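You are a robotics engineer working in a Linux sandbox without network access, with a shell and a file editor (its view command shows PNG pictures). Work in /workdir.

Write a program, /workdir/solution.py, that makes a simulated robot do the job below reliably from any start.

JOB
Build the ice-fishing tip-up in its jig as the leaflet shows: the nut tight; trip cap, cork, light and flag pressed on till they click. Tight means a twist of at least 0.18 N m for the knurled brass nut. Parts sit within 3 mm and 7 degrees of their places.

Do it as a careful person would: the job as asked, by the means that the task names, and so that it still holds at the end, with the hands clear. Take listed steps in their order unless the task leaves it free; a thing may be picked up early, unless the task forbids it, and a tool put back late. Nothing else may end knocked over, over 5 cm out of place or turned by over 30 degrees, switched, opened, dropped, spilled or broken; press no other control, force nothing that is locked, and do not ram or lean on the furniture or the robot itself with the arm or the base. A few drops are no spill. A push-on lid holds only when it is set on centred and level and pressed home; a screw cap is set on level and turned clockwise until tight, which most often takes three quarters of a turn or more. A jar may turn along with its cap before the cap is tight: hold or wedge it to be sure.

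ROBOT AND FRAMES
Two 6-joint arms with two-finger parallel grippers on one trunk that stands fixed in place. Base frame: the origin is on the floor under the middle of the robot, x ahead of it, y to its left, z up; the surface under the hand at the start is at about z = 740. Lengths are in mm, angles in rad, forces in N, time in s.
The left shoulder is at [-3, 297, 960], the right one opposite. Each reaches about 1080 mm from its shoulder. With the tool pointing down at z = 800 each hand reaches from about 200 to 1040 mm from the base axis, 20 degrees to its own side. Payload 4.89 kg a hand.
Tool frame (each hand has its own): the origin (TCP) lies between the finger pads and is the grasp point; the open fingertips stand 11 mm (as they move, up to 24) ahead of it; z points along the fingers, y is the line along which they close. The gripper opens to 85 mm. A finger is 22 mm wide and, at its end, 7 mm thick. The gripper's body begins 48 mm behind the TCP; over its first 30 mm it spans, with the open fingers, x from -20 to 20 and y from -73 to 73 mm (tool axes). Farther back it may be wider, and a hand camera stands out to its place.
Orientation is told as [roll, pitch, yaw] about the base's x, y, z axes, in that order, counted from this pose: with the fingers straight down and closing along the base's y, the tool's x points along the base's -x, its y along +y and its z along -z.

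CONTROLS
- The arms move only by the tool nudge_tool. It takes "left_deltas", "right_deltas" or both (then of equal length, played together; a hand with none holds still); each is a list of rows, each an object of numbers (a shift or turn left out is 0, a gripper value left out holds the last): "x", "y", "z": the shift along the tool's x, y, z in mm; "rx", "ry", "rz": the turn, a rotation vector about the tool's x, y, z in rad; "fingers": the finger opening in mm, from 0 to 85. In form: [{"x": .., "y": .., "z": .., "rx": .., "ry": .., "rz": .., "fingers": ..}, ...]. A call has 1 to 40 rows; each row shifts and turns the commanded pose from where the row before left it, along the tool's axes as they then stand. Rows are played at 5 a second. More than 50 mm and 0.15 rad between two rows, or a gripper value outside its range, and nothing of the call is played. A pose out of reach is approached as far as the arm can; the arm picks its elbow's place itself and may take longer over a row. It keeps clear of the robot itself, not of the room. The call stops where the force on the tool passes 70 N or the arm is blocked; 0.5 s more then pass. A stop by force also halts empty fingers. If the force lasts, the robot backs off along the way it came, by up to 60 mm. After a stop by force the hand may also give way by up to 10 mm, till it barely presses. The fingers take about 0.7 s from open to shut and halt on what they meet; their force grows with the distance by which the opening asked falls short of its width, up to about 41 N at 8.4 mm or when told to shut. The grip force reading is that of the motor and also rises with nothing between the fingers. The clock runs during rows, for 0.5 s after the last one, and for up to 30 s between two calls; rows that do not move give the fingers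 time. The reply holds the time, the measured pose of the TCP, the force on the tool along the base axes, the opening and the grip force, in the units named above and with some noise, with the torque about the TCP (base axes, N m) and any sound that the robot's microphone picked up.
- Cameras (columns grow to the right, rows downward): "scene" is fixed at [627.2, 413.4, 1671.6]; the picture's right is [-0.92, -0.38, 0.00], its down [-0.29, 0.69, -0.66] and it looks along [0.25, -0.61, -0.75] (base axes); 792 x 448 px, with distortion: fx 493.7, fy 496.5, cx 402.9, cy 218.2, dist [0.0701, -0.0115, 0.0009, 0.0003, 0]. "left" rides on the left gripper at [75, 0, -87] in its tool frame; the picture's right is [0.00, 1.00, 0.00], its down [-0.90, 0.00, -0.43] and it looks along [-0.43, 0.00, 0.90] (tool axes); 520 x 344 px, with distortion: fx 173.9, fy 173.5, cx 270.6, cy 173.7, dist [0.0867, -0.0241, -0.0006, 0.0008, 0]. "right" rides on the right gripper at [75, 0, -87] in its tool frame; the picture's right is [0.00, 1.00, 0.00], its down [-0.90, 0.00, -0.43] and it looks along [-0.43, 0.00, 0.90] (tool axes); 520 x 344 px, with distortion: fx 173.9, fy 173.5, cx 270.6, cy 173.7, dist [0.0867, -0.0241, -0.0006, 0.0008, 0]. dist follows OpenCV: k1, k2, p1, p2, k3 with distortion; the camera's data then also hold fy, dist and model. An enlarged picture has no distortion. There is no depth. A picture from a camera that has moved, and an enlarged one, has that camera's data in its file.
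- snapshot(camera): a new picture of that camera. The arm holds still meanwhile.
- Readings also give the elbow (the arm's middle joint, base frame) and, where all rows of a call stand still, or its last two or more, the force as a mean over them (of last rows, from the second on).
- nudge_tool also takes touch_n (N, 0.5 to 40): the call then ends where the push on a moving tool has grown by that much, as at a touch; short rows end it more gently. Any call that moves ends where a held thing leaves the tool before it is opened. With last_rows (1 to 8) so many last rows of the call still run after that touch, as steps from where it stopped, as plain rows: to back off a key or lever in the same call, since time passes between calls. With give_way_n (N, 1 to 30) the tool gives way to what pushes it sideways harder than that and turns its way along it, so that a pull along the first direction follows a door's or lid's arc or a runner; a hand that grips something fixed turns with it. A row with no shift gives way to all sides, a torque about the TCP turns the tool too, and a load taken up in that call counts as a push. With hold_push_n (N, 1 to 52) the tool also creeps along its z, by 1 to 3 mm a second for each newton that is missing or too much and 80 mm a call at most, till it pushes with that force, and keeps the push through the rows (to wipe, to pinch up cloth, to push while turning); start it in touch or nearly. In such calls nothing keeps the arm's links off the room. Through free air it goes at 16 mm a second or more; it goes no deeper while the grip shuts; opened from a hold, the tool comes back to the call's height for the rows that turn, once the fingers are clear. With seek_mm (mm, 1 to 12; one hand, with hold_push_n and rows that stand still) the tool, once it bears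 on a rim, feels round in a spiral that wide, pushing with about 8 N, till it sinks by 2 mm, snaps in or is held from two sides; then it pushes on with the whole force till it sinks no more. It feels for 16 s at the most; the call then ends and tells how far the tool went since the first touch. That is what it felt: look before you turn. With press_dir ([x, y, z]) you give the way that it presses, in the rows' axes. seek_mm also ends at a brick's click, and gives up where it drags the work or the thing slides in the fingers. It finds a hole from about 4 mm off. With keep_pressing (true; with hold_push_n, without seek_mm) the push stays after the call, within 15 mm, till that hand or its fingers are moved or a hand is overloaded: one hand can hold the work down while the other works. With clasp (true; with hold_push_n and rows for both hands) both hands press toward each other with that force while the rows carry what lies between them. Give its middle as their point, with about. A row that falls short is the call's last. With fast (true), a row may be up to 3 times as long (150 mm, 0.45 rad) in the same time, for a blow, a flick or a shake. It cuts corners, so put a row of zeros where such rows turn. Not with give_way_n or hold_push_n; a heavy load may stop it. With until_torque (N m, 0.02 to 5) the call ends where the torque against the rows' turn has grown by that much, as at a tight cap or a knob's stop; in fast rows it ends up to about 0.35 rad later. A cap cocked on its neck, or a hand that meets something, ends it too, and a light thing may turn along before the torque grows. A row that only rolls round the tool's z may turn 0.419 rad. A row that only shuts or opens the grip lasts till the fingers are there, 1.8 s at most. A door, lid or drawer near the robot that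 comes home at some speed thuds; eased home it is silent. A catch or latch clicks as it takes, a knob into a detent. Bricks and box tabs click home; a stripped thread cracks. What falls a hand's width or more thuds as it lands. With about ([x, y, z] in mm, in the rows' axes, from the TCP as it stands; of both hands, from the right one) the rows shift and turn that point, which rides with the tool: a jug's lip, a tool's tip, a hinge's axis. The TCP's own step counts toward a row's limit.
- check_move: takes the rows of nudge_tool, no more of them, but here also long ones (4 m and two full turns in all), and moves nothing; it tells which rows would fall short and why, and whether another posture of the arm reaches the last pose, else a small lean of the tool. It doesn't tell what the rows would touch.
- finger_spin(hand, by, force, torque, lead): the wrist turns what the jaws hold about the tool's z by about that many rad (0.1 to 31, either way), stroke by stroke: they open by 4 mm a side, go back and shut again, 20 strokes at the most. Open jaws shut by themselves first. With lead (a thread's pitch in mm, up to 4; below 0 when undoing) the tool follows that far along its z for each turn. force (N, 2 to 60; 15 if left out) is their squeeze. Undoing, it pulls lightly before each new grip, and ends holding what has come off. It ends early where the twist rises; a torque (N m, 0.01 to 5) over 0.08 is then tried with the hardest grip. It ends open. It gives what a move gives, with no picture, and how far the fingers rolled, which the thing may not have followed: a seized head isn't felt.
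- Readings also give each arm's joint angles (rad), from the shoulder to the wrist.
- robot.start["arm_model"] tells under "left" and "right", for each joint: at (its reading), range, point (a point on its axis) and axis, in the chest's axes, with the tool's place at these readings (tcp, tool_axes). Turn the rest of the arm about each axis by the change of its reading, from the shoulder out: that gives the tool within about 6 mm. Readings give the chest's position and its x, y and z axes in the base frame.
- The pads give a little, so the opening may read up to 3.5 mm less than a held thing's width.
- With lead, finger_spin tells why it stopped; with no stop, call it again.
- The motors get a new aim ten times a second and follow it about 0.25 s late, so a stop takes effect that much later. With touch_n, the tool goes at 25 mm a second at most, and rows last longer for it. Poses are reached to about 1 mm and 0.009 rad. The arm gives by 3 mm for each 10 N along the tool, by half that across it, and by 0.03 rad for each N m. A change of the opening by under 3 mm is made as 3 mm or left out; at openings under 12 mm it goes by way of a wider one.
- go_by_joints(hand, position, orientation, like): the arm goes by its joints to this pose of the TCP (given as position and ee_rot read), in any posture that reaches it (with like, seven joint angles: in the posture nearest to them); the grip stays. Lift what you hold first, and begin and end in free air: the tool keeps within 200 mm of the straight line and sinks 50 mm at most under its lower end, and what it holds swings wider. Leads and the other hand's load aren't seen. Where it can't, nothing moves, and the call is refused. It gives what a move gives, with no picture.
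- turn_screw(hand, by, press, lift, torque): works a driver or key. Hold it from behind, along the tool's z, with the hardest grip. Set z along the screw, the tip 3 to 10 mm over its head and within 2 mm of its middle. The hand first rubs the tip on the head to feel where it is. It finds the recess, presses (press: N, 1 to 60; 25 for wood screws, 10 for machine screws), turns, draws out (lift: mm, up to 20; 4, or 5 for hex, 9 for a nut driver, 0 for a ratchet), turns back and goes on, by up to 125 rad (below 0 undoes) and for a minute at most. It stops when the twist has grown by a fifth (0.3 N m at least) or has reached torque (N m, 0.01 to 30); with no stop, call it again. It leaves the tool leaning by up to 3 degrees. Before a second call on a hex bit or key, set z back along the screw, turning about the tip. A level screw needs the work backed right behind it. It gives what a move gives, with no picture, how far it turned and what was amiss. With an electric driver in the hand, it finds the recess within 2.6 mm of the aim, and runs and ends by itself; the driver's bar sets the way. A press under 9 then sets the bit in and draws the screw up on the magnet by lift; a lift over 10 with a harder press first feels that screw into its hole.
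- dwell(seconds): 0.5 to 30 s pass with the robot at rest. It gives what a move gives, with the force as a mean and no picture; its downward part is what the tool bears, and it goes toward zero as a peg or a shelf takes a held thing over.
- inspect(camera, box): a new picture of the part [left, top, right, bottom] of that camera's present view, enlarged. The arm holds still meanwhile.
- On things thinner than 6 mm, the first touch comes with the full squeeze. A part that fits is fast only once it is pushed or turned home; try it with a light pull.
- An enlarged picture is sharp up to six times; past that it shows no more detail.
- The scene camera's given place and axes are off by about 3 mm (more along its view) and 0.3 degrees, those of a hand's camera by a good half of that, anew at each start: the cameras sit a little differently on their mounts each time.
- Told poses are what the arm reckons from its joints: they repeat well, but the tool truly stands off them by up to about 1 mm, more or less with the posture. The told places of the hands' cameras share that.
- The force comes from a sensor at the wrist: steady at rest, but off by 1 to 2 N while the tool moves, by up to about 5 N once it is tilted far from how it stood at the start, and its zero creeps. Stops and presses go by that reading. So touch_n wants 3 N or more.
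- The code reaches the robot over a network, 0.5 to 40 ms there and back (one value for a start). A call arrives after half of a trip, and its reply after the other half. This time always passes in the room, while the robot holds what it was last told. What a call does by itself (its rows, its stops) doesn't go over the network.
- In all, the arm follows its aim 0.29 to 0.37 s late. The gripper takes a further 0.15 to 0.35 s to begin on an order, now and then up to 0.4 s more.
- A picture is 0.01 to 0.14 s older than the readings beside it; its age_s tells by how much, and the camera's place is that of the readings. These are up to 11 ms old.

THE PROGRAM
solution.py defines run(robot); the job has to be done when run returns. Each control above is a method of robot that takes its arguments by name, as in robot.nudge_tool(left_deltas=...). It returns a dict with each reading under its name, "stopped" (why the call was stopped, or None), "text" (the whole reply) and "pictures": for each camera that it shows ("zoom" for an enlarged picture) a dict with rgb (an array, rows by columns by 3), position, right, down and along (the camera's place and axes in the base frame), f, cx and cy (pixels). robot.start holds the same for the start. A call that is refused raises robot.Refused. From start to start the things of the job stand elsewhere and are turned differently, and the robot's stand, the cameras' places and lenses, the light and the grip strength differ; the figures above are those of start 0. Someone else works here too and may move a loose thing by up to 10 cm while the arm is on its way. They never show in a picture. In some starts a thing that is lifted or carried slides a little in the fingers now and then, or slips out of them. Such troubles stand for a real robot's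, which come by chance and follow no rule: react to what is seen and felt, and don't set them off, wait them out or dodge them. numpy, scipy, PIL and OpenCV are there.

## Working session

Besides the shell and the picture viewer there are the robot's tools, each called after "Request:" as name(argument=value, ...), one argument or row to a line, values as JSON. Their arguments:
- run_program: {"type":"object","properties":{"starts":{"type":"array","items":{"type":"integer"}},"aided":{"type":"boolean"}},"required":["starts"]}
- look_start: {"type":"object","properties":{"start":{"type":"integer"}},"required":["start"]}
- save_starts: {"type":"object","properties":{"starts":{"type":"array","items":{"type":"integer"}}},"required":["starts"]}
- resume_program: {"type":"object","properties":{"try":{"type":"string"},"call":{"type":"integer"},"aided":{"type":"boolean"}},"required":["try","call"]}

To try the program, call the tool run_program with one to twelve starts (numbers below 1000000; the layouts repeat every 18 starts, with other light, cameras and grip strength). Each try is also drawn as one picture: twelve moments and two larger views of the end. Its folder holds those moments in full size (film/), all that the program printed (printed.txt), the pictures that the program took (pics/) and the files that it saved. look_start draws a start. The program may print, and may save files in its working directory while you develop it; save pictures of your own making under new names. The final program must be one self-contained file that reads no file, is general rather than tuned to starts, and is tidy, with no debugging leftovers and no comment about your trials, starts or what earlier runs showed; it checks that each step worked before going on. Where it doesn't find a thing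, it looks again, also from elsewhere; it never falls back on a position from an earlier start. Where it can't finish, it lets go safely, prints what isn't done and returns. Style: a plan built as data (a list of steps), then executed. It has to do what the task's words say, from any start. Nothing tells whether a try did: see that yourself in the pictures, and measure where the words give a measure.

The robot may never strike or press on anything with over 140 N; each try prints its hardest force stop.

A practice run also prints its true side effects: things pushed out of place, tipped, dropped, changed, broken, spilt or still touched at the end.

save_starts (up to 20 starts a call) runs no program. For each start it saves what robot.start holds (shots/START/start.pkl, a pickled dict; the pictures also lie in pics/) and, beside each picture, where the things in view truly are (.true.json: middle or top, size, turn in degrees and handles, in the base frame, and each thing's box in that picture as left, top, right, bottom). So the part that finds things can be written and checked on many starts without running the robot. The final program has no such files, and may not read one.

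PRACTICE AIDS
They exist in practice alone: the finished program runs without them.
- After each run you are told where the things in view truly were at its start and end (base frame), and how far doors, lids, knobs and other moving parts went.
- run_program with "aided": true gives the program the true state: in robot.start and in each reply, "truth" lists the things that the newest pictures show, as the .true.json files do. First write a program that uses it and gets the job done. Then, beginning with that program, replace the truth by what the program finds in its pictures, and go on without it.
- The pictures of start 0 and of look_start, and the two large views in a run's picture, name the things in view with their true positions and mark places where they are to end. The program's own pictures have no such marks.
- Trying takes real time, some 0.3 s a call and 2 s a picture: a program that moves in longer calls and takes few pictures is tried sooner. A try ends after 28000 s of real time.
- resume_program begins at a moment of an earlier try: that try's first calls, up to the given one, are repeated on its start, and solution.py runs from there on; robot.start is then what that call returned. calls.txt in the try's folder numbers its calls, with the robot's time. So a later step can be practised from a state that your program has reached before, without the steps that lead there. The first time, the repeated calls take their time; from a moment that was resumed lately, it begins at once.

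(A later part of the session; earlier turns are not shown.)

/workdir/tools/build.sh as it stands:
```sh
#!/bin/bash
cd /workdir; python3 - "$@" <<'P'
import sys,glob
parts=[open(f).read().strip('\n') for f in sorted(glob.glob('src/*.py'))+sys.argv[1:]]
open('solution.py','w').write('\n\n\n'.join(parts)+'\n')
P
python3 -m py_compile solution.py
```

```bash
cd /workdir; cat src/80_hand.py src/90_build.py
```

```text
# ---------------------------------------------------------------------------
# Handling: take a part, keep track of it in the fingers, and put it down.
# ---------------------------------------------------------------------------

TOUCH = 5.0
GRIPPED = np.array([0.4, 0.5, 0.4, 0.4, 0.7, 0.5])
SLIDING = np.array([3, 0.3, 3, 0.3, 3, 0.3])


@dataclass
class Hold:
    """A part in the fingers: where it came from, its pose in the hand, and how pictures misread that pose."""
    part: Thing
    transfer: Transfer
    origin: np.ndarray
    held: np.ndarray
    misread: np.ndarray = field(default_factory=lambda: np.eye(4))


def centred(held, grip):
    """The pose in the hand after the fingers have pushed the part to their middle and squared it."""
    frame = held @ grip.frame
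    squared = about(frame[:3, 3], swing(frame[:3, 1], Y * np.sign(frame[1, 1])))
    return shift(y=-frame[1, 3]) @ squared @ held


def slid(view, shape, before):
    """Edge support and pose of a held part that may have slid along the pull of its weight and swung about the pads."""
    axes, pads, still = view.tool[:3, :3], carry(view.tool, Z * 15), np.zeros((1, 3))
    aside = unit(cross(axes[:, 1], Z))
    ways = np.array([cross(axes[:, 1], aside), aside])
    whole = edge_lengths(view, shape, before, still)[0, 0] + 1

    def merits(pose, shifts):
        change = pose @ inverse(before)
        doubt = np.abs((carry(change, pads) - pads + shifts) @ ways.T) @ (0.002, 0.02) + 0.086 * np.linalg.norm(turn_of(change))
        return (-0.2, 0.4) @ edge_lengths(view, shape, pose, shifts) / whole - 0.3 * doubt, 0.7 * doubt

    def fit(start, head_start=0.0):
        pose = fit_edges([view], shape, start, SLIDING, 4 if head_start else 3, axes)
        support = (edge_support([view], shape, pose) + edge_support([view], shape, pose, axes.T[::2])) / 2
        return head_start + support + np.subtract(*merits(pose, still))[0], support, pose

    shifts, guesses, starts = np.array(list(itertools.product(range(-6, 15, 2), (-2.5, 0, 2.5)))) @ ways, [], []
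    for angle in spaced(-45, 45, min(6, math.degrees(4.5 / shape.radius))):
        swung = about(pads, turn(axes[:, 1], angle)) @ before
        guesses += zip(merits(swung, shifts)[0], (shift(*way) @ swung for way in shifts))
    for _, guess in heapq.nlargest(120, guesses, key=lambda guess: guess[0]):
        if len(starts) < 10 and all(seen_shift(view, shape, guess, start) > 1.8 for start in starts):
            starts.append(guess)
    return max([fit(before, 0.14)] + [fit(start) for start in starts], key=lambda result: result[0])[1:]


def spin_of(views, shape, pose):
    """Degrees by which a round part with a bar or a cloth has turned about its own axis."""
    give, fits = np.array([0.5, 0.5, 0.5, 0.5, 0.5, 4]), []
    for yaw in range(-20, 21, 5):
        fitted = fit_edges(views, shape, pose @ turn(Z, yaw), give, 3, pose[:3, :3])
        fits.append((edge_support(views, shape, fitted) + 0.04 * (yaw == 0), heading((inverse(pose) @ fitted)[:3, 0])))
    return max(fits)[1]


class Handler(Scout):
    hold = None

    @property
    def load(self):
        return self.hold and (self.hold.part.shape, self.hold.held)

    def is_holding(self):
        return self.arm.opening > self.hold.transfer.grip.width - 5

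    def take(self, part, transfer, views, fitted=True):
        """Grasp and lift a loose part that the views show; fitted asks for its exact pose in the hand."""
        arm, pose = self.arm, self.bench.poses[part]
        self.set_fingers(transfer.opening)
        self.bench = replace(self.bench, failures=self.bench.failures + (transfer.tool_at(pose),))
        self.travel(transfer.tool_at(pose, HOVER))
        last = self.without([arm.look(carry(pose, part.shape.hull))], part)
        pose = self.refined(views + last, part, pose, 2.5)
        if in_sight(last, part.shape, pose) > 0.15 and edge_support(last, part.shape, settled(last, part, pose, 2.5)) < SEEN:
            raise Trouble(f"the {part.name} has moved")
        self.note(part, pose)
        self.grasp(part, transfer)
        if fitted:
            self.learn_hold()
        lifted = shift(z=3) @ arm.aim
        arm.play([lifted] + straight(lifted, transfer.tool_at(pose, HOVER), 10))
        self.check_grip()

    def grasp(self, part, transfer):
        """From the hovering pose, close the fingers on a part."""
        arm, pose = self.arm, self.bench.poses[part]
        tool, above = transfer.tool_at(pose), transfer.tool_at(pose, HOVER)
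        if not arm.play(straight(arm.aim, above) + straight(above, tool, 6), touch_n=TOUCH + 2):
            arm.settle(tool)
        if np.linalg.norm((arm.pose - tool)[:3, 3]) < 3:
            if part.is_thin and carry(tool, fingers_shape(0).hull)[:, 2].min() > underside(part, pose) - 0.5:
                grounded = arm.line(shift(z=-5) @ tool, 0.5, touch_n=3.5)
                arm.line(shift(z=0.8) @ arm.aim if grounded else tool)
            arm.fingers(0)
            self.hold = Hold(part, transfer, pose, centred(inverse(arm.pose) @ pose, transfer.grip))
            if self.is_holding() and arm.opening < transfer.grip.width + (2 if transfer.grip.skew is None else 10):
                return self.note(part, None)
            self.hold = None
            arm.fingers(transfer.opening)
        arm.line(above, 12)
        raise Trouble(f"the {part.name} wasn't grasped")

    def hand_view(self):
        near = carry(self.hold.held, self.hold.part.shape.cloud)
        near = near[np.linalg.norm(near, axis=1) < 130]
        return self.without([self.arm.look(carry(self.arm.pose, near))], self.hold.part)

    def learn_hold(self):
        """Refine the pose in the hand, and note how a free fit reads it, if the part is well seen there."""
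        hold, views = self.hold, self.hand_view()
        shape, tool = hold.part.shape, views[0].tool
        pose = fit_edges(views, shape, tool @ hold.held, GRIPPED, 2.5, tool[:3, :3])
        read = fit_edges(views, shape, pose, SLIDING, 4, tool[:3, :3])
        if edge_support(views, shape, read) > BORNE_OUT and np.linalg.norm(carry(read - pose, shape.middle)) < 4.5:
            hold.held, hold.misread = inverse(tool) @ pose, inverse(pose) @ read

    def follow_slide(self):
        """Look whether the part has slid, swung or spun in the fingers; take account of it, and tell about how much.

        A change that hardly shows in the picture is as likely a trick of the light, and is passed over.
        """
        hold, views = self.hold, self.hand_view()
        shape, tool = hold.part.shape, views[0].tool
        before = hold.held @ hold.misread
        support, pose = slid(views[0], shape, tool @ before)
        if support < SEEN + 0.05:
            raise Trouble(f"the {hold.part.name} has turned in the fingers")
        moved = seen_shift(views[0], shape, tool @ before, pose)
        if moved > 0.9:
            hold.held = inverse(tool) @ pose @ inverse(hold.misread)
        if hold.part in (CAP, FLAG):
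            spin = spin_of(views, shape, pose)
            hold.held = hold.held @ turn(Z, spin)
            moved = max(moved, abs(spin))
        return moved

    def follow_touch(self, rise):
        """A touch shows the part to be that much higher than was thought; the error lies along the line of sight."""
        hold = self.hold
        sight = unit((hold.held[:3, 3] - self.arm.mount[:3, 3]) * (1, 0, 1))
        slope = sight @ self.arm.pose[2, :3]
        hold.held = shift(*sight * np.clip(rise * slope / (slope ** 2 + 0.08), -5, 5)) @ hold.held

    def check_grip(self):
        if not self.is_holding():
            raise Trouble(f"the {self.hold.part.name} has slipped out")

    def bring(self, goal, height):
        """Carry the part to a height over a pose."""
        self.travel(shift(z=height) @ goal @ inverse(self.hold.held))
        self.check_grip()

    def height(self, goal):
        """How far the held part is above a pose."""
        return (self.arm.pose @ self.hold.held)[2, 3] - goal[2, 3]

    def lower(self, goal, to, force=TOUCH, step=1.0):
        """Go down till the part is at that height over a pose, or touches."""
        self.check_grip()
        self.arm.line(shift(z=to - self.height(goal)) @ self.arm.aim, step, touch_n=force)
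        self.check_grip()

    def let_go(self, pose, leave):
        arm, hold = self.arm, self.hold
        arm.fingers(max(hold.transfer.grip.width, arm.opening) + LETTING_GO)
        self.hold = None
        self.note(hold.part, pose)
        arm.line(shift(*leave * HOVER) @ arm.aim, 12, touch_n=2 * TOUCH)

    def set_down(self, goal, leave, anyhow=False):
        """Put the part down by touch."""
        self.bring(goal, 20 + ENTRY_GAP)
        self.lower(goal, 10, step=4)
        if self.height(goal) < 13:
            self.lower(goal, -6, 3.5)
        if self.height(goal) > 9 and not anyhow:
            self.arm.line(shift(z=20) @ self.arm.aim)
            raise Trouble(f"something lies where the {self.hold.part.name} was to be put")
        self.let_go(goal, leave)

    def downward(self, force):
        """Options that keep up a push straight down during a move."""
        return {"hold_push_n": force, "press_dir": [float(v) for v in -self.arm.aim[2, :3]]}

    def drag(self, part):
        """Draw a part to a better place under the shut fingertips, if there is a way."""
        if not (poses := dragging(self.bench, part)):
            return False
        arm, (above, first, last, away) = self.arm, poses
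        self.bench = replace(self.bench, failures=self.bench.failures + (first,))
        self.set_fingers(0)
        self.travel(above)
        arm.play(straight(above, shift(z=4) @ first, 6) + straight(shift(z=4) @ first, shift(z=-2) @ first, 1), touch_n=TOUCH)
        start, way_back = arm.aim, above @ inverse(first)
        if np.linalg.norm((start - first)[:3, 3]) < 5:
            arm.line(last @ inverse(first) @ start, 4, **self.downward(TOUCH))
            self.note(part, fallen(part, shift(*(arm.aim - start)[:3, 3]) @ self.bench.poses[part]))
            way_back = away @ inverse(last)
        arm.line(way_back @ arm.aim, 12, touch_n=2 * TOUCH)
        return True

    def free_hand(self):
        """After trouble: put back what is still held, or note about where it fell."""
        arm, hold = self.arm, self.hold
        if hold is None:
            return
        arm.call("dwell", seconds=1.5)
        if arm.opening > 2:
            hold.transfer = replace(hold.transfer, grip=replace(hold.transfer.grip, width=arm.opening))
        goal = hold.transfer.grip.squared(hold.origin)
        if self.bench.room(shift(z=4) @ goal @ inverse(hold.held), arm.opening) <= 0:
            goal = hold.transfer.tool_at(hold.origin) @ hold.held
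            goal = shift(z=max(0, TABLE - underside(hold.part, goal))) @ goal
        try:
            self.check_grip()
            self.set_down(goal, hold.transfer.come, anyhow=True)
        except Trouble:
            pose = fallen(hold.part, arm.pose @ hold.held)
            if self.is_holding():
                arm.line(pose @ inverse(hold.held), 4, touch_n=TOUCH)
            self.let_go(pose, Z)
# ---------------------------------------------------------------------------
# Building: bring each part to its seat, finish it and check it.
# ---------------------------------------------------------------------------

ATTEMPTS = 10
NUT_TORQUE, THREAD_PITCH = 0.3, 1.25
PRESSES = (14.0, 22.0, 32.0)
SEATED = 3.5


def is_askew(error):
    return np.hypot(*error[:2, 3]) > 4 or np.linalg.norm(turn_of(error)) > math.radians(6)


def seat_fit(views, step, goal):
    """Score and pose of a part that sits on or over its seat, however high and however turned."""
    shape, turns = step.part.shape, step.part.period and step.part is not SHAFT
    give = np.array([1, 1, 3, 1, 1, 2 if turns else 0.01])

    def fit(height, yaw):
        pose = fit_edges(views, shape, shift(z=height) @ goal @ turn(Z, yaw), give, 3.5)
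        level = edge_support(views, shape, pose, [Z])
        return (level + edge_support(views, shape, pose)) / 2 + 0.12 * (height == 0) + 0.04 * (yaw == 0), height, level, pose

    heights = range(0, min(step.entry, 40), 5)
    fits = [fit(height, 0) for height in heights]
    if turns:
        _, height, level, _ = max(fits, key=lambda result: result[0])
        widest = step.part.period / 2 if step.finish == "press" else 24
        yaws = spaced(-widest, widest, math.degrees(6 / shape.half[0]))
        fits += [fit(*place) for place in itertools.product([height] if level > BORNE_OUT else heights, yaws)]
    _, _, level, pose = max(fits, key=lambda result: result[0])
    return (level + 0.6 * colour_support(views, shape, pose)) * (level > SEEN), pose


class Builder(Handler):
    """Offered is the transfer that last brought a part to its seat, with its goal in the seat's frame."""
    offered = None
    fastened = False

    def persist(self, work, step):
        """Repeat some work on a step till it tells that it is done."""
        for attempt in range(ATTEMPTS):
            try:
                if work(step):
                    return
            except Trouble as trouble:
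                print(f"Setback: {trouble}.")
                self.free_hand()
                if attempt == 3 or isinstance(trouble, Bump):
                    self.look_again([later.part for later in PLAN[PLAN.index(step) + 1:]])
        raise Trouble(f"the {step.part.name} can't be put in place")

    def clear(self, step):
        """Before building, move a part that lies on the jig, or would be roofed or shut in by the growing tip-up."""
        part, later = step.part, foreseen(self.bench, step)
        if (pose := self.bench.poses.get(part)) is None:
            self.locate(part)
            return False
        site = [JIG] + PARTS[:PARTS.index(part)]
        apart = min(gap((part.shape, pose), (thing.shape, fallen(thing, later.poses[thing])), 120) for thing in site)
        if apart < 120 and (apart < 10 or not (building(later, step).search(pose, EASY) or staging(later, step, later))):
            self.stage(step, self.locate(part))
        return True

    def stage(self, step, views):
        """Move a part to where it is easy to take, if there is a way."""
        if transfer := staging(self.bench, step, foreseen(self.bench, step)):
            self.take(step.part, transfer, views, fitted=False)
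            self.set_down(transfer.goal, transfer.leave)
        return bool(transfer)

    def make_way(self, step):
        """Move a later part that lies close to this one or to its seat, if that can help; or else drag this one away."""
        poses, shape = self.bench.poses, step.part.shape
        gaps = {later: min(gap((later.part.shape, poses[later.part]), (shape, pose), 70)
                           for pose in (poses[step.part], step.goal(self.bench)))
                for later in PLAN[PLAN.index(step) + 1:] if later.part in poses}
        near = sorted((later for later in gaps if gaps[later] < 70), key=gaps.get)
        bare = self.bench.but({later.part: None for later in near})
        helps = near and (building(bare, step).search(poses[step.part]) or staging(bare, step, bare))
        return helps and any(self.stage(later, self.locate(later.part)) for later in near) or self.drag(step.part)

    def fetch(self, step):
        """Take the part with a hold that builds it in; where there is none, first move it or a neighbour."""
        part = step.part
        for moves in range(4):
            views = self.locate(part)
            self.bench = replace(self.bench, ghosts=())
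            planner, pose = building(self.bench, step), self.bench.poses[part]
            transfer = planner.search(pose, EASY + 2 * moves)
            if not transfer and moves < 3 and self.stage(step, views):
                continue
            if transfer := transfer or planner.search(pose):
                self.take(part, transfer, views)
                return transfer
            if not self.make_way(step):
                break
        raise Trouble(f"there is no way to take the {part.name}")

    def build(self, step):
        """One round of work on a step: bring the part, or check it and mend what is amiss."""
        finish, mend = {"lay": (self.lay, self.lay_anew), "screw": (self.screw, self.screw_anew),
                        "press": (self.press, self.press_on_top)}[step.finish]
        pose = self.offered and self.find_on_seat(step)
        seat, clicked = step.goal(self.bench), self.offered and step.finish == "press" and self.has_clicked()
        error = None if pose is None else inverse(seat) @ pose
        if clicked and pose is None:
            self.bench = replace(self.bench, ghosts=()).but({step.part: seat})
        elif pose is None or is_askew(error) and step.finish != "lay" and not self.fastened:
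            self.find_hole(step)
            transfer = self.fetch(step)
            self.enter(step, transfer)
            finish(transfer)
            return False
        else:
            transfer, pose = replace(self.offered, goal=seat @ self.offered.goal), pose @ self.offered.goal
            seated = error[2, 3] < SEATED and (self.fastened or step.finish == "lay" and not is_askew(error))
            if not (seated or clicked):
                mend(step, transfer, pose)
                return False
            if is_askew(error):
                print(f"The {step.part.name} is fast, but seems to stand askew.")
        self.offered = None
        return True

    def find_hole(self, step):
        """Tightening and pressing shift the flag stick, so its holes are looked at anew."""
        if step.base is ORANGE_STICK:
            views = self.close_looks(step.base, carry(step.goal(self.bench), [Z * 14]), border=40)
            pose = fit_edges(views, step.base.shape, self.bench.poses[step.base], np.array([1, 1, 0.3, 0.2, 0.2, 1.5]), 4)
            if edge_support(views, step.base.shape, pose) < SEEN:
                raise Trouble(f"the hole for the {step.part.name} isn't seen")
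            self.note(step.base, pose)

    def enter(self, step, transfer):
        """Set the part on the shaft or into its hole: by sight, then also by touch and feel."""
        arm, goal = self.arm, transfer.goal
        inside = step.entry - min(9, step.entry / 2)
        self.bring(goal, step.entry + ENTRY_GAP)
        self.offered = replace(transfer, goal=inverse(step.goal(self.bench)) @ goal)
        self.fastened, arm.heard = False, ""
        wiggle = partial(self.wiggle, goal, 47 if step.part is SHAFT else 3)
        for remedy in (None, None, partial(self.feel, 4), wiggle, partial(self.feel, 7)):
            if self.follow_slide() > 4:
                self.bring(goal, step.entry + ENTRY_GAP)
                self.follow_slide()
            arm.settle(shift(z=step.entry + 5) @ goal @ inverse(self.hold.held), point=self.hold.held[:3, 3])
            self.lower(goal, max(inside - 3, transfer.slide))
            rise = step.entry - 1 - self.height(goal)
            if remedy and self.height(goal) > inside:
                remedy()
                self.lower(goal, min(self.height(goal) - 1, max(inside - 3, transfer.slide)))
            if self.height(goal) <= inside:
                return
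            arm.line(shift(z=step.entry + ENTRY_GAP - self.height(goal)) @ arm.aim, 8)
            self.follow_touch(rise)
        raise Trouble(f"the {step.part.name} doesn't go in")

    def push(self, poses, force, **options):
        """Go through poses while pushing straight down."""
        self.arm.play(poses, **self.downward(force), **options)
        self.check_grip()

    def feel(self, width):
        self.push([self.arm.aim] * 2, 8, seek_mm=width)

    def wiggle(self, goal, degrees):
        """Turn the part to and fro under a light push, till its sides meet their guides."""
        start, centre = self.arm.aim, goal[:3, 3]
        angles = degrees * np.sin(np.linspace(0, 2 * math.pi, 40))
        poses = [about(centre, turn(Z, angle)) @ start for angle in angles]
        free = itertools.takewhile(lambda pose: self.bench.room(pose, self.arm.opening) > 0, poses[1:])
        self.push(poses[:1] + list(free), TOUCH, until_torque=0.4)

    def lay(self, transfer):
        """Lower the part till it rests, or as far as the fingers have room."""
        goal = transfer.goal
        for degrees in (0, 1.2, 3):
            if degrees and self.height(goal) > transfer.slide + 3:
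                self.wiggle(goal, degrees)
            if self.height(goal) > transfer.slide + 3:
                self.lower(goal, transfer.slide or -3, TOUCH + 3, 3)
        self.let_go(goal, transfer.leave)

    def hover_over(self, transfer, pose):
        """Go to where the hand left the part, and give the transfer that takes it from there."""
        transfer = replace(transfer, come=transfer.leave, opening=transfer.grip.width + LETTING_GO)
        self.set_fingers(transfer.opening)
        self.travel(transfer.tool_at(pose, HOVER))
        return transfer

    def lay_anew(self, step, transfer, pose):
        """Take hold of a part that has stuck on its way down, lift it a little, and set it straight."""
        transfer = self.hover_over(transfer, pose)
        self.note(step.part, pose)
        self.grasp(step.part, transfer)
        self.arm.line(shift(z=3) @ self.arm.aim)
        self.arm.line(shift(z=self.height(transfer.goal)) @ transfer.goal @ inverse(self.hold.held), touch_n=2 * TOUCH)
        self.lay(transfer)

    def screw(self, transfer):
        """Lower the nut onto the thread, let go of it and tighten it."""
        self.lower(transfer.goal, 0, 4)
        height = self.height(transfer.goal)
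        self.arm.fingers(transfer.grip.width + 8)
        self.note(self.hold.part, transfer.goal)
        self.hold = None
        self.tighten(transfer, height)

    def screw_anew(self, step, transfer, pose):
        """Go on turning the nut; one that went tight too high up is first turned back."""
        height = (pose - transfer.goal)[2, 3]
        self.hover_over(transfer, shift(z=height) @ transfer.goal)
        self.arm.line(transfer.tool_at(shift(z=height) @ transfer.goal), 6, touch_n=TOUCH)
        if self.fastened:
            self.arm.call("finger_spin", hand=HAND, by=-4, force=40, torque=2 * NUT_TORQUE, lead=-THREAD_PITCH)
        self.tighten(transfer, height)

    def tighten(self, transfer, height):
        """With the hand centred on the shaft, turn the nut till the twist has risen."""
        arm = self.arm
        for _ in range(5):
            arm.settle(transfer.tool_at(shift(z=max(height, 0.5)) @ transfer.goal))
            arm.call("finger_spin", hand=HAND, by=20, force=20, torque=NUT_TORQUE, lead=THREAD_PITCH)
            self.fastened = "rose to the torque" in arm.reading["text"]
            if self.fastened:
                break
            height -= 18 * THREAD_PITCH / (2 * math.pi)
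        arm.line(shift(z=HOVER) @ arm.aim, 12, touch_n=2 * TOUCH)

    def has_clicked(self):
        return "snap" in self.arm.heard or "click" in self.arm.heard

    def press(self, transfer):
        """Press the part down ever harder till it clicks, unless it slides in the fingers."""
        goal = transfer.goal
        for force in PRESSES:
            if not self.has_clicked() and self.height(goal) > -4:
                self.lower(goal, self.height(goal) - 8 - force, force)
        self.fastened = self.has_clicked()
        self.let_go(goal, transfer.leave)

    def press_on_top(self, step, transfer, pose):
        """Press on the part's top with the shut fingertips, harder than any of the catches needs."""
        arm, others = self.arm, self.bench.but({step.part: None})
        top = carry(pose, Z * step.part.shape.hull[:, 2].max())
        azimuth = heading(top - others.kinematics.base)
        tools = [facing(top, azimuth, tilt, roll, fingertip(0), 0) for tilt in (0, 10, 20, 30) for roll in (0, 90, -90)]
        self.set_fingers(0)
        if not any(others.room(tool, 0) > 3 and self.go(shift(z=15) @ tool) for tool in tools):
            raise Trouble(f"the top of the {step.part.name} is out of reach")
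        above = arm.aim
        arm.line(shift(z=-20) @ above, 2, touch_n=TOUCH)
        self.fastened = bool(arm.line(shift(z=-39) @ arm.aim, 1, touch_n=40)) or self.has_clicked()
        arm.line(above, 12)

    def find_on_seat(self, step):
        """The part's pose on or over its seat, or None. The same pictures serve to place the shaft anew."""
        part, goal, shaft = step.part, step.goal(self.bench), self.bench.poses.get(SHAFT)
        points = carry(goal, part.shape.cloud)
        views = self.close_looks(part, np.vstack([points, carry(goal, [Z * (step.entry + 2)])]))
        score, pose = seat_fit(views, step, goal)
        if score < step.proof + 0.15 * (pose[2, 3] > goal[2, 3] + SEATED):
            if part in self.bench.poses:
                self.note(part, fallen(part, self.bench.poses[part]))
            self.bench = replace(self.bench, ghosts=tuple((part.shape, shift(z=height) @ goal) for height in (0, 15)))
            return None
        high = pose[2, 3] - goal[2, 3]
        self.bench = replace(self.bench, ghosts=()).but({part: shift(z=-high * (high < SEATED)) @ pose})
        if step.base is SHAFT:
            give = np.array([0.3, 0.3, 0.1, 0.3, 0.3, 0.01])
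            self.note(SHAFT, fit_edges(self.without(views, SHAFT), SHAFT.shape, shaft, give, 2))
        return pose

    def withdraw(self):
        """Leave the hand empty, open and well clear of the work."""
        self.free_hand()
        if not any(self.go(pose) for pose in self.retreats()):
            self.arm.line(shift(z=HOVER) @ self.arm.aim, 12, touch_n=TOUCH)
        self.set_fingers(OPEN)


def park(robot):
    """Take the idle arm out of the way."""
    arm = Arm(robot, OTHER_HAND)
    arm.line(shift(*arm.pose[:2, 3], 1150) @ FINGERS_DOWN)
    arm.line(shift(330, 520, 1150) @ FINGERS_DOWN)


def run(robot):
    builder, todo = Builder(robot), list(PLAN)
    try:
        park(robot)
        builder.survey()
        for step in PLAN[1:]:
            builder.persist(builder.clear, step)
        for step in PLAN:
            builder.persist(builder.build, step)
            todo.remove(step)
    except (Trouble, robot.Refused) as trouble:
        print(f"Giving up: {trouble}.")
    try:
        builder.withdraw()
    except (Trouble, robot.Refused) as trouble:
        print(f"The hand isn't clear: {trouble}.")
    print(f"Not done: {', '.join(step.part.name for step in todo)}." if todo else "The tip-up is built.")
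```

```bash
cd /workdir; bash tools/build.sh; wc -l solution.py; grep -n "truth\|open(\|debug\|imwrite" solution.py; cat tools/sum.sh; cat tools/lg.sh
```

```text
2351 solution.py
#!/bin/bash
# one-line summaries of a run's tries
for d in /workdir/runs/$1_start*; do f=$d/log.txt
echo "$(basename $d): $(grep -c '^> take' $f) takes, feel $(grep -c '> feel' $f) wig $(grep -c '> wiggle' $f) anew $(grep -cE '> (lay_anew|screw_anew|press_on_top)' $f) notseat $(grep -c 'NOT FOUND' $f) thud $(grep -c thud $f) snaps $(grep snap $f | grep -oE "touch_n': [0-9]+" | cut -d' ' -f2 | xargs) $(grep -oE '\[[0-9]+s\]' $f | tail -1)"; done
#!/bin/bash
grep -vE "^  [0-9]+  n[0-9]+( f[1-9][0-9]*)?  t=[0-9]+ p=\[[^]]*\] F=\[[^]]*\] w=[0-9.]+ *$" /workdir/runs/$1/log.txt | sed -E "s/'touch_n'/T/; s/  +/ /g" | cut -c1-${2:-300}
```

Request:
run_program(
  starts=[300,301,302,303,304,305,306,307,308,309,310,311],
)

```text
start 300: the program ran to its end; ended at 1243 s after 521 calls; force stops 0; side effects: none; picture: runs/034_start300/film.png
truly, at the start (base frame, mm): spool shaft middle [910.0, -460.0, 824.0], turned -90.0 degrees; line spool middle [858.0, -679.0, 758.0], turned -139.0 degrees; red drag washer middle [870.0, 10.0, 756.0], turned -90.0 degrees; black guide tube middle [694.0, -262.0, 758.0], turned 168.0 degrees; pale cross stick middle [654.0, 31.0, 750.0], turned -101.0 degrees; orange flag stick middle [759.0, -158.0, 750.0], turned -95.0 degrees; steel top washer middle [870.0, 65.0, 756.0], turned -90.0 degrees; knurled brass nut middle [710.0, -460.0, 747.0], turned 125.0 degrees; black trip cap middle [968.0, -371.0, 749.0], turned -58.0 degrees; red signal flag middle [959.0, -592.0, 746.0], turned 167.0 degrees; green strike light middle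 [879.0, -322.0, 754.0], turned -5.0 degrees; hook cork middle [874.0, -596.0, 749.0], turned -165.0 degrees
truly, at the end (base frame, mm): spool shaft middle [890.0, -235.0, 825.0], turned -91.0 degrees; line spool middle [891.0, -235.0, 793.0], turned 100.0 degrees; red drag washer middle [890.0, -234.0, 813.0], turned -149.0 degrees; black guide tube middle [890.0, -235.0, 833.0], turned 167.0 degrees; pale cross stick middle [890.0, -235.0, 861.0], turned -90.0 degrees; orange flag stick middle [890.0, -236.0, 861.0], turned 180.0 degrees; steel top washer middle [890.0, -236.0, 873.0], turned -150.0 degrees; knurled brass nut middle [891.0, -235.0, 882.0], turned 152.0 degrees; black trip cap middle [891.0, -235.0, 904.0], turned -2.0 degrees; red signal flag middle [766.0, -235.0, 921.0], turned -179.0 degrees; green strike light middle [995.0, -236.0, 881.0], turned -152.0 degrees; hook cork middle [952.0, -236.0, 875.0], turned 177.0 degrees
Setback: the steel top washer isn't found.
The tip-up is built.

start 301: the program ran to its end; ended at 1076 s after 442 calls; force stops 0; side effects: none; picture: runs/034_start301/film.png
truly, at the start (base frame, mm): spool shaft middle [910.0, -460.0, 824.0], turned -90.0 degrees; line spool middle [750.0, -497.0, 758.0], turned 88.0 degrees; red drag washer middle [870.0, 10.0, 756.0], turned -90.0 degrees; black guide tube middle [751.0, -343.0, 758.0], turned 116.0 degrees; pale cross stick middle [712.0, 28.0, 750.0], turned -88.0 degrees; orange flag stick middle [798.0, 70.0, 750.0], turned 105.0 degrees; steel top washer middle [870.0, 65.0, 756.0], turned -90.0 degrees; knurled brass nut middle [836.0, -561.0, 747.0], turned 122.0 degrees; black trip cap middle [826.0, -670.0, 749.0],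 turned 141.0 degrees; red signal flag middle [810.0, -333.0, 749.0], turned -92.0 degrees; green strike light middle [959.0, -506.0, 749.0], turned -64.0 degrees; hook cork middle [822.0, -615.0, 749.0], turned -54.0 degrees
truly, at the end (base frame, mm): spool shaft middle [890.0, -235.0, 825.0], turned -91.0 degrees; line spool middle [890.0, -235.0, 793.0], turned -124.0 degrees; red drag washer middle [890.0, -235.0, 813.0], turned -154.0 degrees; black guide tube middle [890.0, -235.0, 833.0], turned 117.0 degrees; pale cross stick middle [890.0, -235.0, 861.0], turned 90.0 degrees; orange flag stick middle [890.0, -235.0, 861.0], turned -180.0 degrees; steel top washer middle [890.0, -235.0, 873.0], turned -169.0 degrees; knurled brass nut middle [890.0, -235.0, 882.0], turned -168.0 degrees; black trip cap middle [890.0, -235.0, 904.0], turned -177.0 degrees; red signal flag middle [765.0, -236.0, 921.0], turned 180.0 degrees; green strike light middle [995.0, -235.0, 881.0], turned -157.0 degrees; hook cork middle [952.0, -235.0, 875.0], turned 29.0 degrees
Setback: the black trip cap wasn't grasped.
The tip-up is built.

start 302: the program ran to its end; ended at 1236 s after 470 calls; force stops 0; side effects: none; picture: runs/034_start302/film.png
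truly, at the start (base frame, mm): spool shaft middle [910.0, -560.0, 824.0], turned -90.0 degrees; line spool middle [811.0, -600.0, 758.0], turned -5.0 degrees; red drag washer middle [870.0, -90.0, 756.0], turned -90.0 degrees; black guide tube middle [650.0, -544.0, 758.0], turned -85.0 degrees; pale cross stick middle [719.0, -113.0, 750.0], turned -120.0 degrees; orange flag stick middle [1030.0, -189.0, 750.0], turned 88.0 degrees; steel top washer middle [870.0, -35.0, 756.0], turned -90.0 degrees; knurled brass nut middle [967.0, -666.0, 747.0], turned -168.0 degrees; black trip cap middle [674.0, -614.0, 749.0], turned -162.0 degrees; red signal flag middle [827.0, -438.0, 748.0], turned 9.0 degrees; green strike light middle [950.0, -557.0, 749.0], turned 57.0 degrees; hook cork middle [843.0, -493.0, 749.0], turned -107.0 degrees
truly, at the end (base frame, mm): spool shaft middle [890.0, -335.0, 825.0], turned -93.0 degrees; line spool middle [889.0, -335.0, 793.0], turned -67.0 degrees; red drag washer middle [890.0, -335.0, 813.0], turned -113.0 degrees; black guide tube middle [890.0, -335.0, 833.0], turned -58.0 degrees; pale cross stick middle [890.0, -335.0, 861.0], turned 90.0 degrees; orange flag stick middle [890.0, -335.0, 861.0], turned -180.0 degrees; steel top washer middle [890.0, -335.0, 873.0], turned 180.0 degrees; knurled brass nut middle [889.0, -335.0, 882.0], turned 156.0 degrees; black trip cap middle [889.0, -335.0, 904.0], turned 180.0 degrees; red signal flag middle [765.0, -335.0, 920.0], turned -179.0 degrees; green strike light middle [995.0, -335.0, 882.0], turned 171.0 degrees; hook cork middle [952.0, -335.0, 875.0], turned -171.0 degrees
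The tip-up is built.

start 303: the program ran to its end; ended at 1070 s after 425 calls; force stops 0; side effects: none; picture: runs/034_start303/film.png
truly, at the start (base frame, mm): spool shaft middle [910.0, -460.0, 824.0], turned -90.0 degrees; line spool middle [976.0, -315.0, 758.0], turned 3.0 degrees; red drag washer middle [870.0, 10.0, 756.0], turned -90.0 degrees; black guide tube middle [826.0, -471.0, 758.0], turned 157.0 degrees; pale cross stick middle [734.0, -221.0, 750.0], turned -84.0 degrees; orange flag stick middle [798.0, 50.0, 750.0], turned 89.0 degrees; steel top washer middle [870.0, 65.0, 756.0], turned -90.0 degrees; knurled brass nut middle [1001.0, -597.0, 747.0], turned 61.0 degrees; black trip cap middle [656.0, -151.0, 749.0], turned 21.0 degrees; red signal flag middle [978.0, -624.0, 746.0], turned -9.0 degrees; green strike light middle [951.0, -509.0, 749.0], turned 39.0 degrees; hook cork middle [839.0, -531.0, 749.0], turned -165.0 degrees
truly, at the end (base frame, mm): spool shaft middle [890.0, -235.0, 825.0], turned -93.0 degrees; line spool middle [890.0, -234.0, 793.0], turned 16.0 degrees; red drag washer middle [889.0, -235.0, 813.0], turned -81.0 degrees; black guide tube middle [889.0, -235.0, 833.0], turned -176.0 degrees; pale cross stick middle [890.0, -235.0, 861.0], turned 90.0 degrees; orange flag stick middle [890.0, -235.0, 861.0], turned 180.0 degrees; steel top washer middle [890.0, -235.0, 873.0], turned -177.0 degrees; knurled brass nut middle [890.0, -235.0, 882.0], turned 25.0 degrees; black trip cap middle [890.0, -235.0, 904.0], turned 0.0 degrees; red signal flag middle [765.0, -235.0, 921.0], turned 180.0 degrees; green strike light middle [995.0, -235.0, 881.0], turned -178.0 degrees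; hook cork middle [952.0, -235.0, 875.0], turned -170.0 degrees
The tip-up is built.

start 304: the program ran to its end; ended at 1048 s after 404 calls; force stops 0; side effects: none; picture: runs/034_start304/film.png
truly, at the start (base frame, mm): spool shaft middle [910.0, -510.0, 824.0], turned -90.0 degrees; line spool middle [836.0, -740.0, 758.0], turned -91.0 degrees; red drag washer middle [870.0, -40.0, 756.0], turned -90.0 degrees; black guide tube middle [811.0, -507.0, 758.0], turned -57.0 degrees; pale cross stick middle [683.0, -171.0, 750.0], turned 108.0 degrees; orange flag stick middle [800.0, -250.0, 750.0], turned 104.0 degrees; steel top washer middle [870.0, 17.0, 756.0], turned -86.0 degrees; knurled brass nut middle [673.0, -359.0, 747.0], turned -95.0 degrees; black trip cap middle [670.0, -506.0, 749.0], turned 76.0 degrees; red signal flag middle [823.0, -400.0, 748.0], turned 78.0 degrees; green strike light middle [807.0, -449.0, 749.0], turned -7.0 degrees; hook cork middle [852.0, -574.0, 749.0], turned -66.0 degrees
truly, at the end (base frame, mm): spool shaft middle [890.0, -285.0, 825.0], turned -92.0 degrees; line spool middle [890.0, -285.0, 793.0], turned -63.0 degrees; red drag washer middle [890.0, -285.0, 813.0], turned 117.0 degrees; black guide tube middle [889.0, -285.0, 833.0], turned -31.0 degrees; pale cross stick middle [890.0, -285.0, 861.0], turned 90.0 degrees; orange flag stick middle [890.0, -285.0, 861.0], turned -180.0 degrees; steel top washer middle [890.0, -285.0, 873.0], turned -170.0 degrees; knurled brass nut middle [890.0, -285.0, 882.0], turned -154.0 degrees; black trip cap middle [890.0, -285.0, 904.0], turned 178.0 degrees; red signal flag middle [765.0, -287.0, 921.0], turned -176.0 degrees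; green strike light middle [995.0, -285.0, 881.0], turned 152.0 degrees; hook cork middle [952.0, -285.0, 875.0], turned -154.0 degrees
The tip-up is built.

start 305: the program ran to its end; ended at 1029 s after 425 calls; force stops 0; side effects: none; picture: runs/034_start305/film.png
truly, at the start (base frame, mm): spool shaft middle [910.0, -510.0, 824.0], turned -90.0 degrees; line spool middle [960.0, -757.0, 758.0], turned 70.0 degrees; red drag washer middle [870.0, -40.0, 756.0], turned -90.0 degrees; black guide tube middle [808.0, -693.0, 758.0], turned -148.0 degrees; pale cross stick middle [751.0, -155.0, 750.0], turned 107.0 degrees; orange flag stick middle [649.0, -145.0, 750.0], turned 97.0 degrees; steel top washer middle [870.0, 11.0, 756.0], turned -93.0 degrees; knurled brass nut middle [972.0, -573.0, 747.0], turned 73.0 degrees; black trip cap middle [827.0, -506.0, 749.0], turned -102.0 degrees; red signal flag middle [723.0, -618.0, 746.0], turned 33.0 degrees; green strike light middle [799.0, -593.0, 749.0], turned -19.0 degrees; hook cork middle [800.0, -306.0, 749.0], turned 40.0 degrees
truly, at the end (base frame, mm): spool shaft middle [890.0, -285.0, 825.0], turned -93.0 degrees; line spool middle [891.0, -285.0, 793.0], turned 97.0 degrees; red drag washer middle [890.0, -285.0, 813.0], turned -94.0 degrees; black guide tube middle [890.0, -285.0, 833.0], turned -122.0 degrees; pale cross stick middle [890.0, -285.0, 861.0], turned 90.0 degrees; orange flag stick middle [890.0, -285.0, 861.0], turned -180.0 degrees; steel top washer middle [890.0, -285.0, 873.0], turned 158.0 degrees; knurled brass nut middle [890.0, -285.0, 882.0], turned 54.0 degrees; black trip cap middle [890.0, -285.0, 904.0], turned 2.0 degrees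; red signal flag middle [766.0, -286.0, 921.0], turned -180.0 degrees; green strike light middle [995.0, -285.0, 881.0], turned 178.0 degrees; hook cork middle [952.0, -285.0, 875.0], turned 136.0 degrees
The tip-up is built.

start 306: the program ran to its end; ended at 1019 s after 408 calls; force stops 0; side effects: none; picture: runs/034_start306/film.png
truly, at the start (base frame, mm): spool shaft middle [910.0, -460.0, 824.0], turned -90.0 degrees; line spool middle [983.0, -267.0, 758.0], turned -64.0 degrees; red drag washer middle [870.0, 10.0, 756.0], turned -90.0 degrees; black guide tube middle [778.0, -403.0, 758.0], turned -75.0 degrees; pale cross stick middle [664.0, -103.0, 750.0], turned 100.0 degrees; orange flag stick middle [798.0, -26.0, 750.0], turned 76.0 degrees; steel top washer middle [870.0, 65.0, 756.0], turned -90.0 degrees; knurled brass nut middle [976.0, -386.0, 747.0], turned -80.0 degrees; black trip cap middle [956.0, -677.0, 749.0], turned 109.0 degrees; red signal flag middle [886.0, -724.0, 746.0], turned -23.0 degrees; green strike light middle [672.0, -324.0, 749.0], turned -155.0 degrees; hook cork middle [755.0, -338.0, 749.0], turned 11.0 degrees
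truly, at the end (base frame, mm): spool shaft middle [890.0, -235.0, 825.0], turned -93.0 degrees; line spool middle [891.0, -235.0, 793.0], turned -142.0 degrees; red drag washer middle [890.0, -235.0, 813.0], turned 175.0 degrees; black guide tube middle [890.0, -235.0, 833.0], turned -50.0 degrees; pale cross stick middle [890.0, -235.0, 861.0], turned 90.0 degrees; orange flag stick middle [890.0, -235.0, 861.0], turned -180.0 degrees; steel top washer middle [890.0, -235.0, 873.0], turned -180.0 degrees; knurled brass nut middle [890.0, -235.0, 882.0], turned 33.0 degrees; black trip cap middle [890.0, -235.0, 904.0], turned -179.0 degrees; red signal flag middle [766.0, -236.0, 921.0], turned -180.0 degrees; green strike light middle [995.0, -235.0, 881.0], turned 154.0 degrees; hook cork middle [952.0, -235.0, 875.0], turned -89.0 degrees
Setback: the pale cross stick wasn't grasped.
The tip-up is built.

start 307: the program ran to its end; ended at 1062 s after 451 calls; force stops 0; side effects: none; picture: runs/034_start307/film.png
truly, at the start (base frame, mm): spool shaft middle [910.0, -460.0, 824.0], turned -90.0 degrees; line spool middle [975.0, -147.0, 758.0], turned -72.0 degrees; red drag washer middle [870.0, 10.0, 756.0], turned -90.0 degrees; black guide tube middle [833.0, -438.0, 758.0], turned -7.0 degrees; pale cross stick middle [700.0, 35.0, 750.0], turned 70.0 degrees; orange flag stick middle [782.0, 69.0, 750.0], turned 90.0 degrees; steel top washer middle [870.0, 65.0, 756.0], turned -90.0 degrees; knurled brass nut middle [742.0, -513.0, 747.0], turned 40.0 degrees; black trip cap middle [650.0, -625.0, 749.0], turned 95.0 degrees; red signal flag middle [704.0, -613.0, 750.0], turned -78.0 degrees; green strike light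 middle [866.0, -306.0, 754.0], turned -5.0 degrees; hook cork middle [977.0, -369.0, 749.0], turned 153.0 degrees
truly, at the end (base frame, mm): spool shaft middle [889.0, -235.0, 825.0], turned -92.0 degrees; line spool middle [889.0, -235.0, 793.0], turned -150.0 degrees; red drag washer middle [890.0, -235.0, 813.0], turned -92.0 degrees; black guide tube middle [890.0, -235.0, 833.0], turned 20.0 degrees; pale cross stick middle [890.0, -235.0, 861.0], turned 90.0 degrees; orange flag stick middle [890.0, -235.0, 861.0], turned -180.0 degrees; steel top washer middle [890.0, -235.0, 873.0], turned -180.0 degrees; knurled brass nut middle [889.0, -235.0, 882.0], turned 24.0 degrees; black trip cap middle [889.0, -235.0, 904.0], turned -178.0 degrees; red signal flag middle [764.0, -236.0, 920.0], turned -180.0 degrees; green strike light middle [995.0, -235.0, 882.0], turned 100.0 degrees; hook cork middle [952.0, -235.0, 876.0], turned -68.0 degrees
Setback: the part has slipped out on the way.
Setback: the part has slipped out on the way.
The tip-up is built.

start 308: the program ran to its end; ended at 1433 s after 591 calls; force stops 0; side effects: none; picture: runs/034_start308/film.png
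truly, at the start (base frame, mm): spool shaft middle [910.0, -460.0, 824.0], turned -90.0 degrees; line spool middle [667.0, -564.0, 758.0], turned 9.0 degrees; red drag washer middle [870.0, 10.0, 756.0], turned -90.0 degrees; black guide tube middle [783.0, -583.0, 758.0], turned 165.0 degrees; pale cross stick middle [961.0, -50.0, 750.0], turned -84.0 degrees; orange flag stick middle [772.0, 4.0, 750.0], turned 89.0 degrees; steel top washer middle [870.0, 65.0, 756.0], turned -90.0 degrees; knurled brass nut middle [772.0, -318.0, 747.0], turned -90.0 degrees; black trip cap middle [950.0, -400.0, 749.0], turned 161.0 degrees; red signal flag middle [774.0, -419.0, 746.0], turned -116.0 degrees; green strike light middle [745.0, -544.0, 749.0], turned -179.0 degrees; hook cork middle [958.0, -283.0, 749.0], turned 24.0 degrees
truly, at the end (base frame, mm): spool shaft middle [890.0, -235.0, 825.0], turned -91.0 degrees; line spool middle [890.0, -234.0, 793.0], turned 157.0 degrees; red drag washer middle [890.0, -234.0, 813.0], turned -90.0 degrees; black guide tube middle [890.0, -235.0, 833.0], turned -165.0 degrees; pale cross stick middle [890.0, -235.0, 861.0], turned -90.0 degrees; orange flag stick middle [890.0, -235.0, 861.0], turned -180.0 degrees; steel top washer middle [890.0, -235.0, 873.0], turned 168.0 degrees; knurled brass nut middle [890.0, -235.0, 882.0], turned -58.0 degrees; black trip cap middle [890.0, -235.0, 904.0], turned 179.0 degrees; red signal flag middle [765.0, -236.0, 921.0], turned -179.0 degrees; green strike light middle [995.0, -235.0, 881.0], turned -100.0 degrees; hook cork middle [952.0, -235.0, 875.0], turned -117.0 degrees
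Setback: the spool shaft has slipped out.
Setback: the knurled brass nut has slipped out.
Setback: the knurled brass nut has slipped out.
The tip-up is built.

start 309: the program ran to its end; ended at 1106 s after 443 calls; force stops 0; side effects: none; picture: runs/034_start309/film.png
truly, at the start (base frame, mm): spool shaft middle [910.0, -460.0, 824.0], turned -90.0 degrees; line spool middle [706.0, -604.0, 758.0], turned 113.0 degrees; red drag washer middle [870.0, 10.0, 756.0], turned -90.0 degrees; black guide tube middle [728.0, -181.0, 758.0], turned -142.0 degrees; pale cross stick middle [683.0, 133.0, 750.0], turned 66.0 degrees; orange flag stick middle [783.0, 23.0, 750.0], turned -93.0 degrees; steel top washer middle [869.0, 56.0, 756.0], turned -90.0 degrees; knurled brass nut middle [845.0, -442.0, 747.0], turned -146.0 degrees; black trip cap middle [795.0, -246.0, 749.0], turned -175.0 degrees; red signal flag middle [980.0, -663.0, 746.0], turned -21.0 degrees; green strike light middle [866.0, -626.0, 749.0], turned 66.0 degrees; hook cork middle [643.0, -307.0, 749.0], turned 168.0 degrees
truly, at the end (base frame, mm): spool shaft middle [890.0, -235.0, 825.0], turned -91.0 degrees; line spool middle [890.0, -235.0, 793.0], turned -98.0 degrees; red drag washer middle [890.0, -235.0, 813.0], turned -84.0 degrees; black guide tube middle [890.0, -236.0, 833.0], turned -142.0 degrees; pale cross stick middle [890.0, -235.0, 861.0], turned -90.0 degrees; orange flag stick middle [890.0, -236.0, 861.0], turned -180.0 degrees; steel top washer middle [890.0, -236.0, 873.0], turned -167.0 degrees; knurled brass nut middle [890.0, -235.0, 882.0], turned -104.0 degrees; black trip cap middle [891.0, -235.0, 904.0], turned 179.0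 degrees; red signal flag middle [766.0, -237.0, 921.0], turned -179.0 degrees; green strike light middle [995.0, -235.0, 881.0], turned 155.0 degrees; hook cork middle [952.0, -235.0, 875.0], turned 166.0 degrees
Setback: the spool shaft has slipped out.
The tip-up is built.

start 310: the program ran to its end; ended at 987 s after 401 calls; force stops 0; side effects: none; picture: runs/034_start310/film.png
truly, at the start (base frame, mm): spool shaft middle [910.0, -510.0, 824.0], turned -90.0 degrees; line spool middle [779.0, -445.0, 758.0], turned -78.0 degrees; red drag washer middle [870.0, -40.0, 756.0], turned -90.0 degrees; black guide tube middle [808.0, -542.0, 758.0], turned -161.0 degrees; pale cross stick middle [662.0, -73.0, 750.0], turned -100.0 degrees; orange flag stick middle [814.0, -3.0, 750.0], turned -92.0 degrees; steel top washer middle [870.0, 15.0, 756.0], turned -90.0 degrees; knurled brass nut middle [984.0, -400.0, 747.0], turned -24.0 degrees; black trip cap middle [652.0, -591.0, 749.0], turned 53.0 degrees; red signal flag middle [735.0, -612.0, 746.0], turned 67.0 degrees; green strike light middle [790.0, -343.0, 749.0], turned 93.0 degrees; hook cork middle [725.0, -297.0, 749.0], turned 32.0 degrees
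truly, at the end (base frame, mm): spool shaft middle [890.0, -285.0, 825.0], turned -93.0 degrees; line spool middle [890.0, -285.0, 793.0], turned 69.0 degrees; red drag washer middle [890.0, -285.0, 813.0], turned 169.0 degrees; black guide tube middle [890.0, -285.0, 833.0], turned -133.0 degrees; pale cross stick middle [890.0, -285.0, 861.0], turned -90.0 degrees; orange flag stick middle [890.0, -285.0, 861.0], turned -180.0 degrees; steel top washer middle [890.0, -285.0, 873.0], turned -164.0 degrees; knurled brass nut middle [890.0, -285.0, 882.0], turned -109.0 degrees; black trip cap middle [890.0, -285.0, 904.0], turned 179.0 degrees; red signal flag middle [766.0, -285.0, 921.0], turned 178.0 degrees; green strike light middle [995.0, -284.0, 881.0], turned 153.0 degrees; hook cork middle [952.0, -285.0, 875.0], turned -158.0 degrees
The tip-up is built.

start 311: the program ran to its end; ended at 1040 s after 418 calls; force stops 0; side effects: none; picture: runs/034_start311/film.png
truly, at the start (base frame, mm): spool shaft middle [910.0, -460.0, 824.0], turned -90.0 degrees; line spool middle [780.0, -513.0, 758.0], turned 164.0 degrees; red drag washer middle [870.0, 10.0, 756.0], turned -90.0 degrees; black guide tube middle [849.0, -637.0, 758.0], turned -11.0 degrees; pale cross stick middle [735.0, 94.0, 750.0], turned 107.0 degrees; orange flag stick middle [1009.0, -127.0, 750.0], turned -108.0 degrees; steel top washer middle [870.0, 65.0, 756.0], turned -90.0 degrees; knurled brass nut middle [986.0, -568.0, 747.0], turned -88.0 degrees; black trip cap middle [708.0, -596.0, 749.0], turned -133.0 degrees; red signal flag middle [805.0, -663.0, 746.0], turned 2.0 degrees; green strike light middle [802.0, -606.0, 749.0], turned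 29.0 degrees; hook cork middle [703.0, -377.0, 749.0], turned -140.0 degrees
truly, at the end (base frame, mm): spool shaft middle [890.0, -235.0, 825.0], turned -92.0 degrees; line spool middle [890.0, -235.0, 793.0], turned -49.0 degrees; red drag washer middle [889.0, -235.0, 813.0], turned -92.0 degrees; black guide tube middle [889.0, -235.0, 833.0], turned 15.0 degrees; pale cross stick middle [890.0, -235.0, 861.0], turned 90.0 degrees; orange flag stick middle [890.0, -235.0, 861.0], turned -180.0 degrees; steel top washer middle [890.0, -235.0, 873.0], turned -180.0 degrees; knurled brass nut middle [889.0, -235.0, 882.0], turned -101.0 degrees; black trip cap middle [889.0, -235.0, 904.0], turned 179.0 degrees; red signal flag middle [765.0, -236.0, 921.0], turned -179.0 degrees; green strike light middle [995.0, -234.0, 882.0], turned 153.0 degrees; hook cork middle [952.0, -235.0, 875.0], turned 159.0 degrees
The tip-up is built.
```

View /workdir/runs/034_start308/film.png

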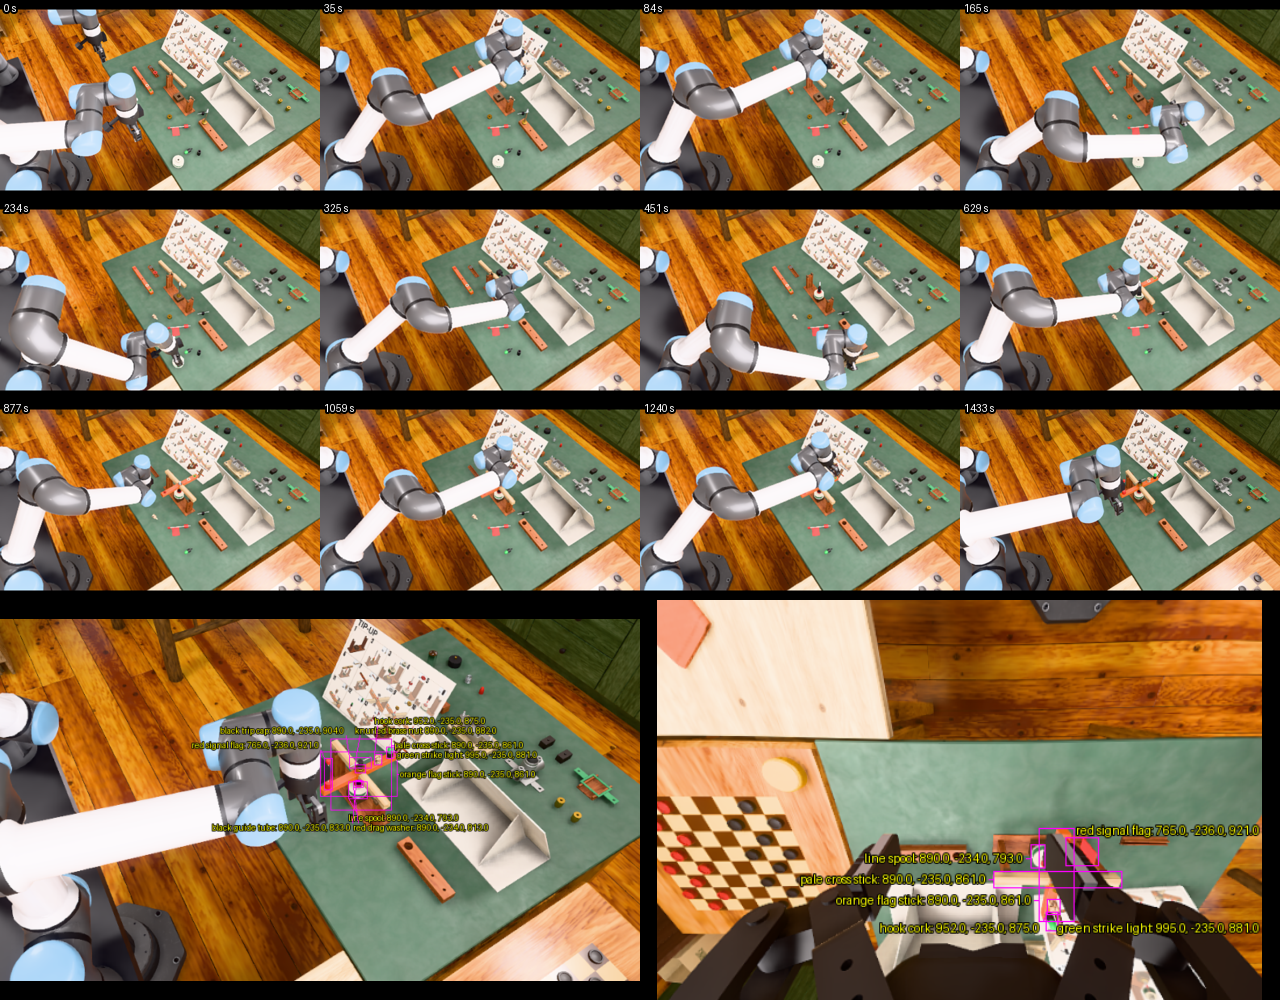

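```bash
cd /workdir; cp solution.py exp/solution_034.py; ls runs/034_start308; head -5 runs/034_start308/calls.txt | cut -c1-300; grep -c . runs/034_start308/calls.txt; grep -iE "snap|click|thud|torque" runs/034_start308/calls.txt | cut -c1-260 | head -30
```

```text
calls.txt
film
film.png
pics
printed.txt
solution.py
1 1.3 s nudge_tool
2 4.8 s nudge_tool
3 7.7 s nudge_tool
4 7.7 s inspect
5 10.6 s nudge_tool
591
```

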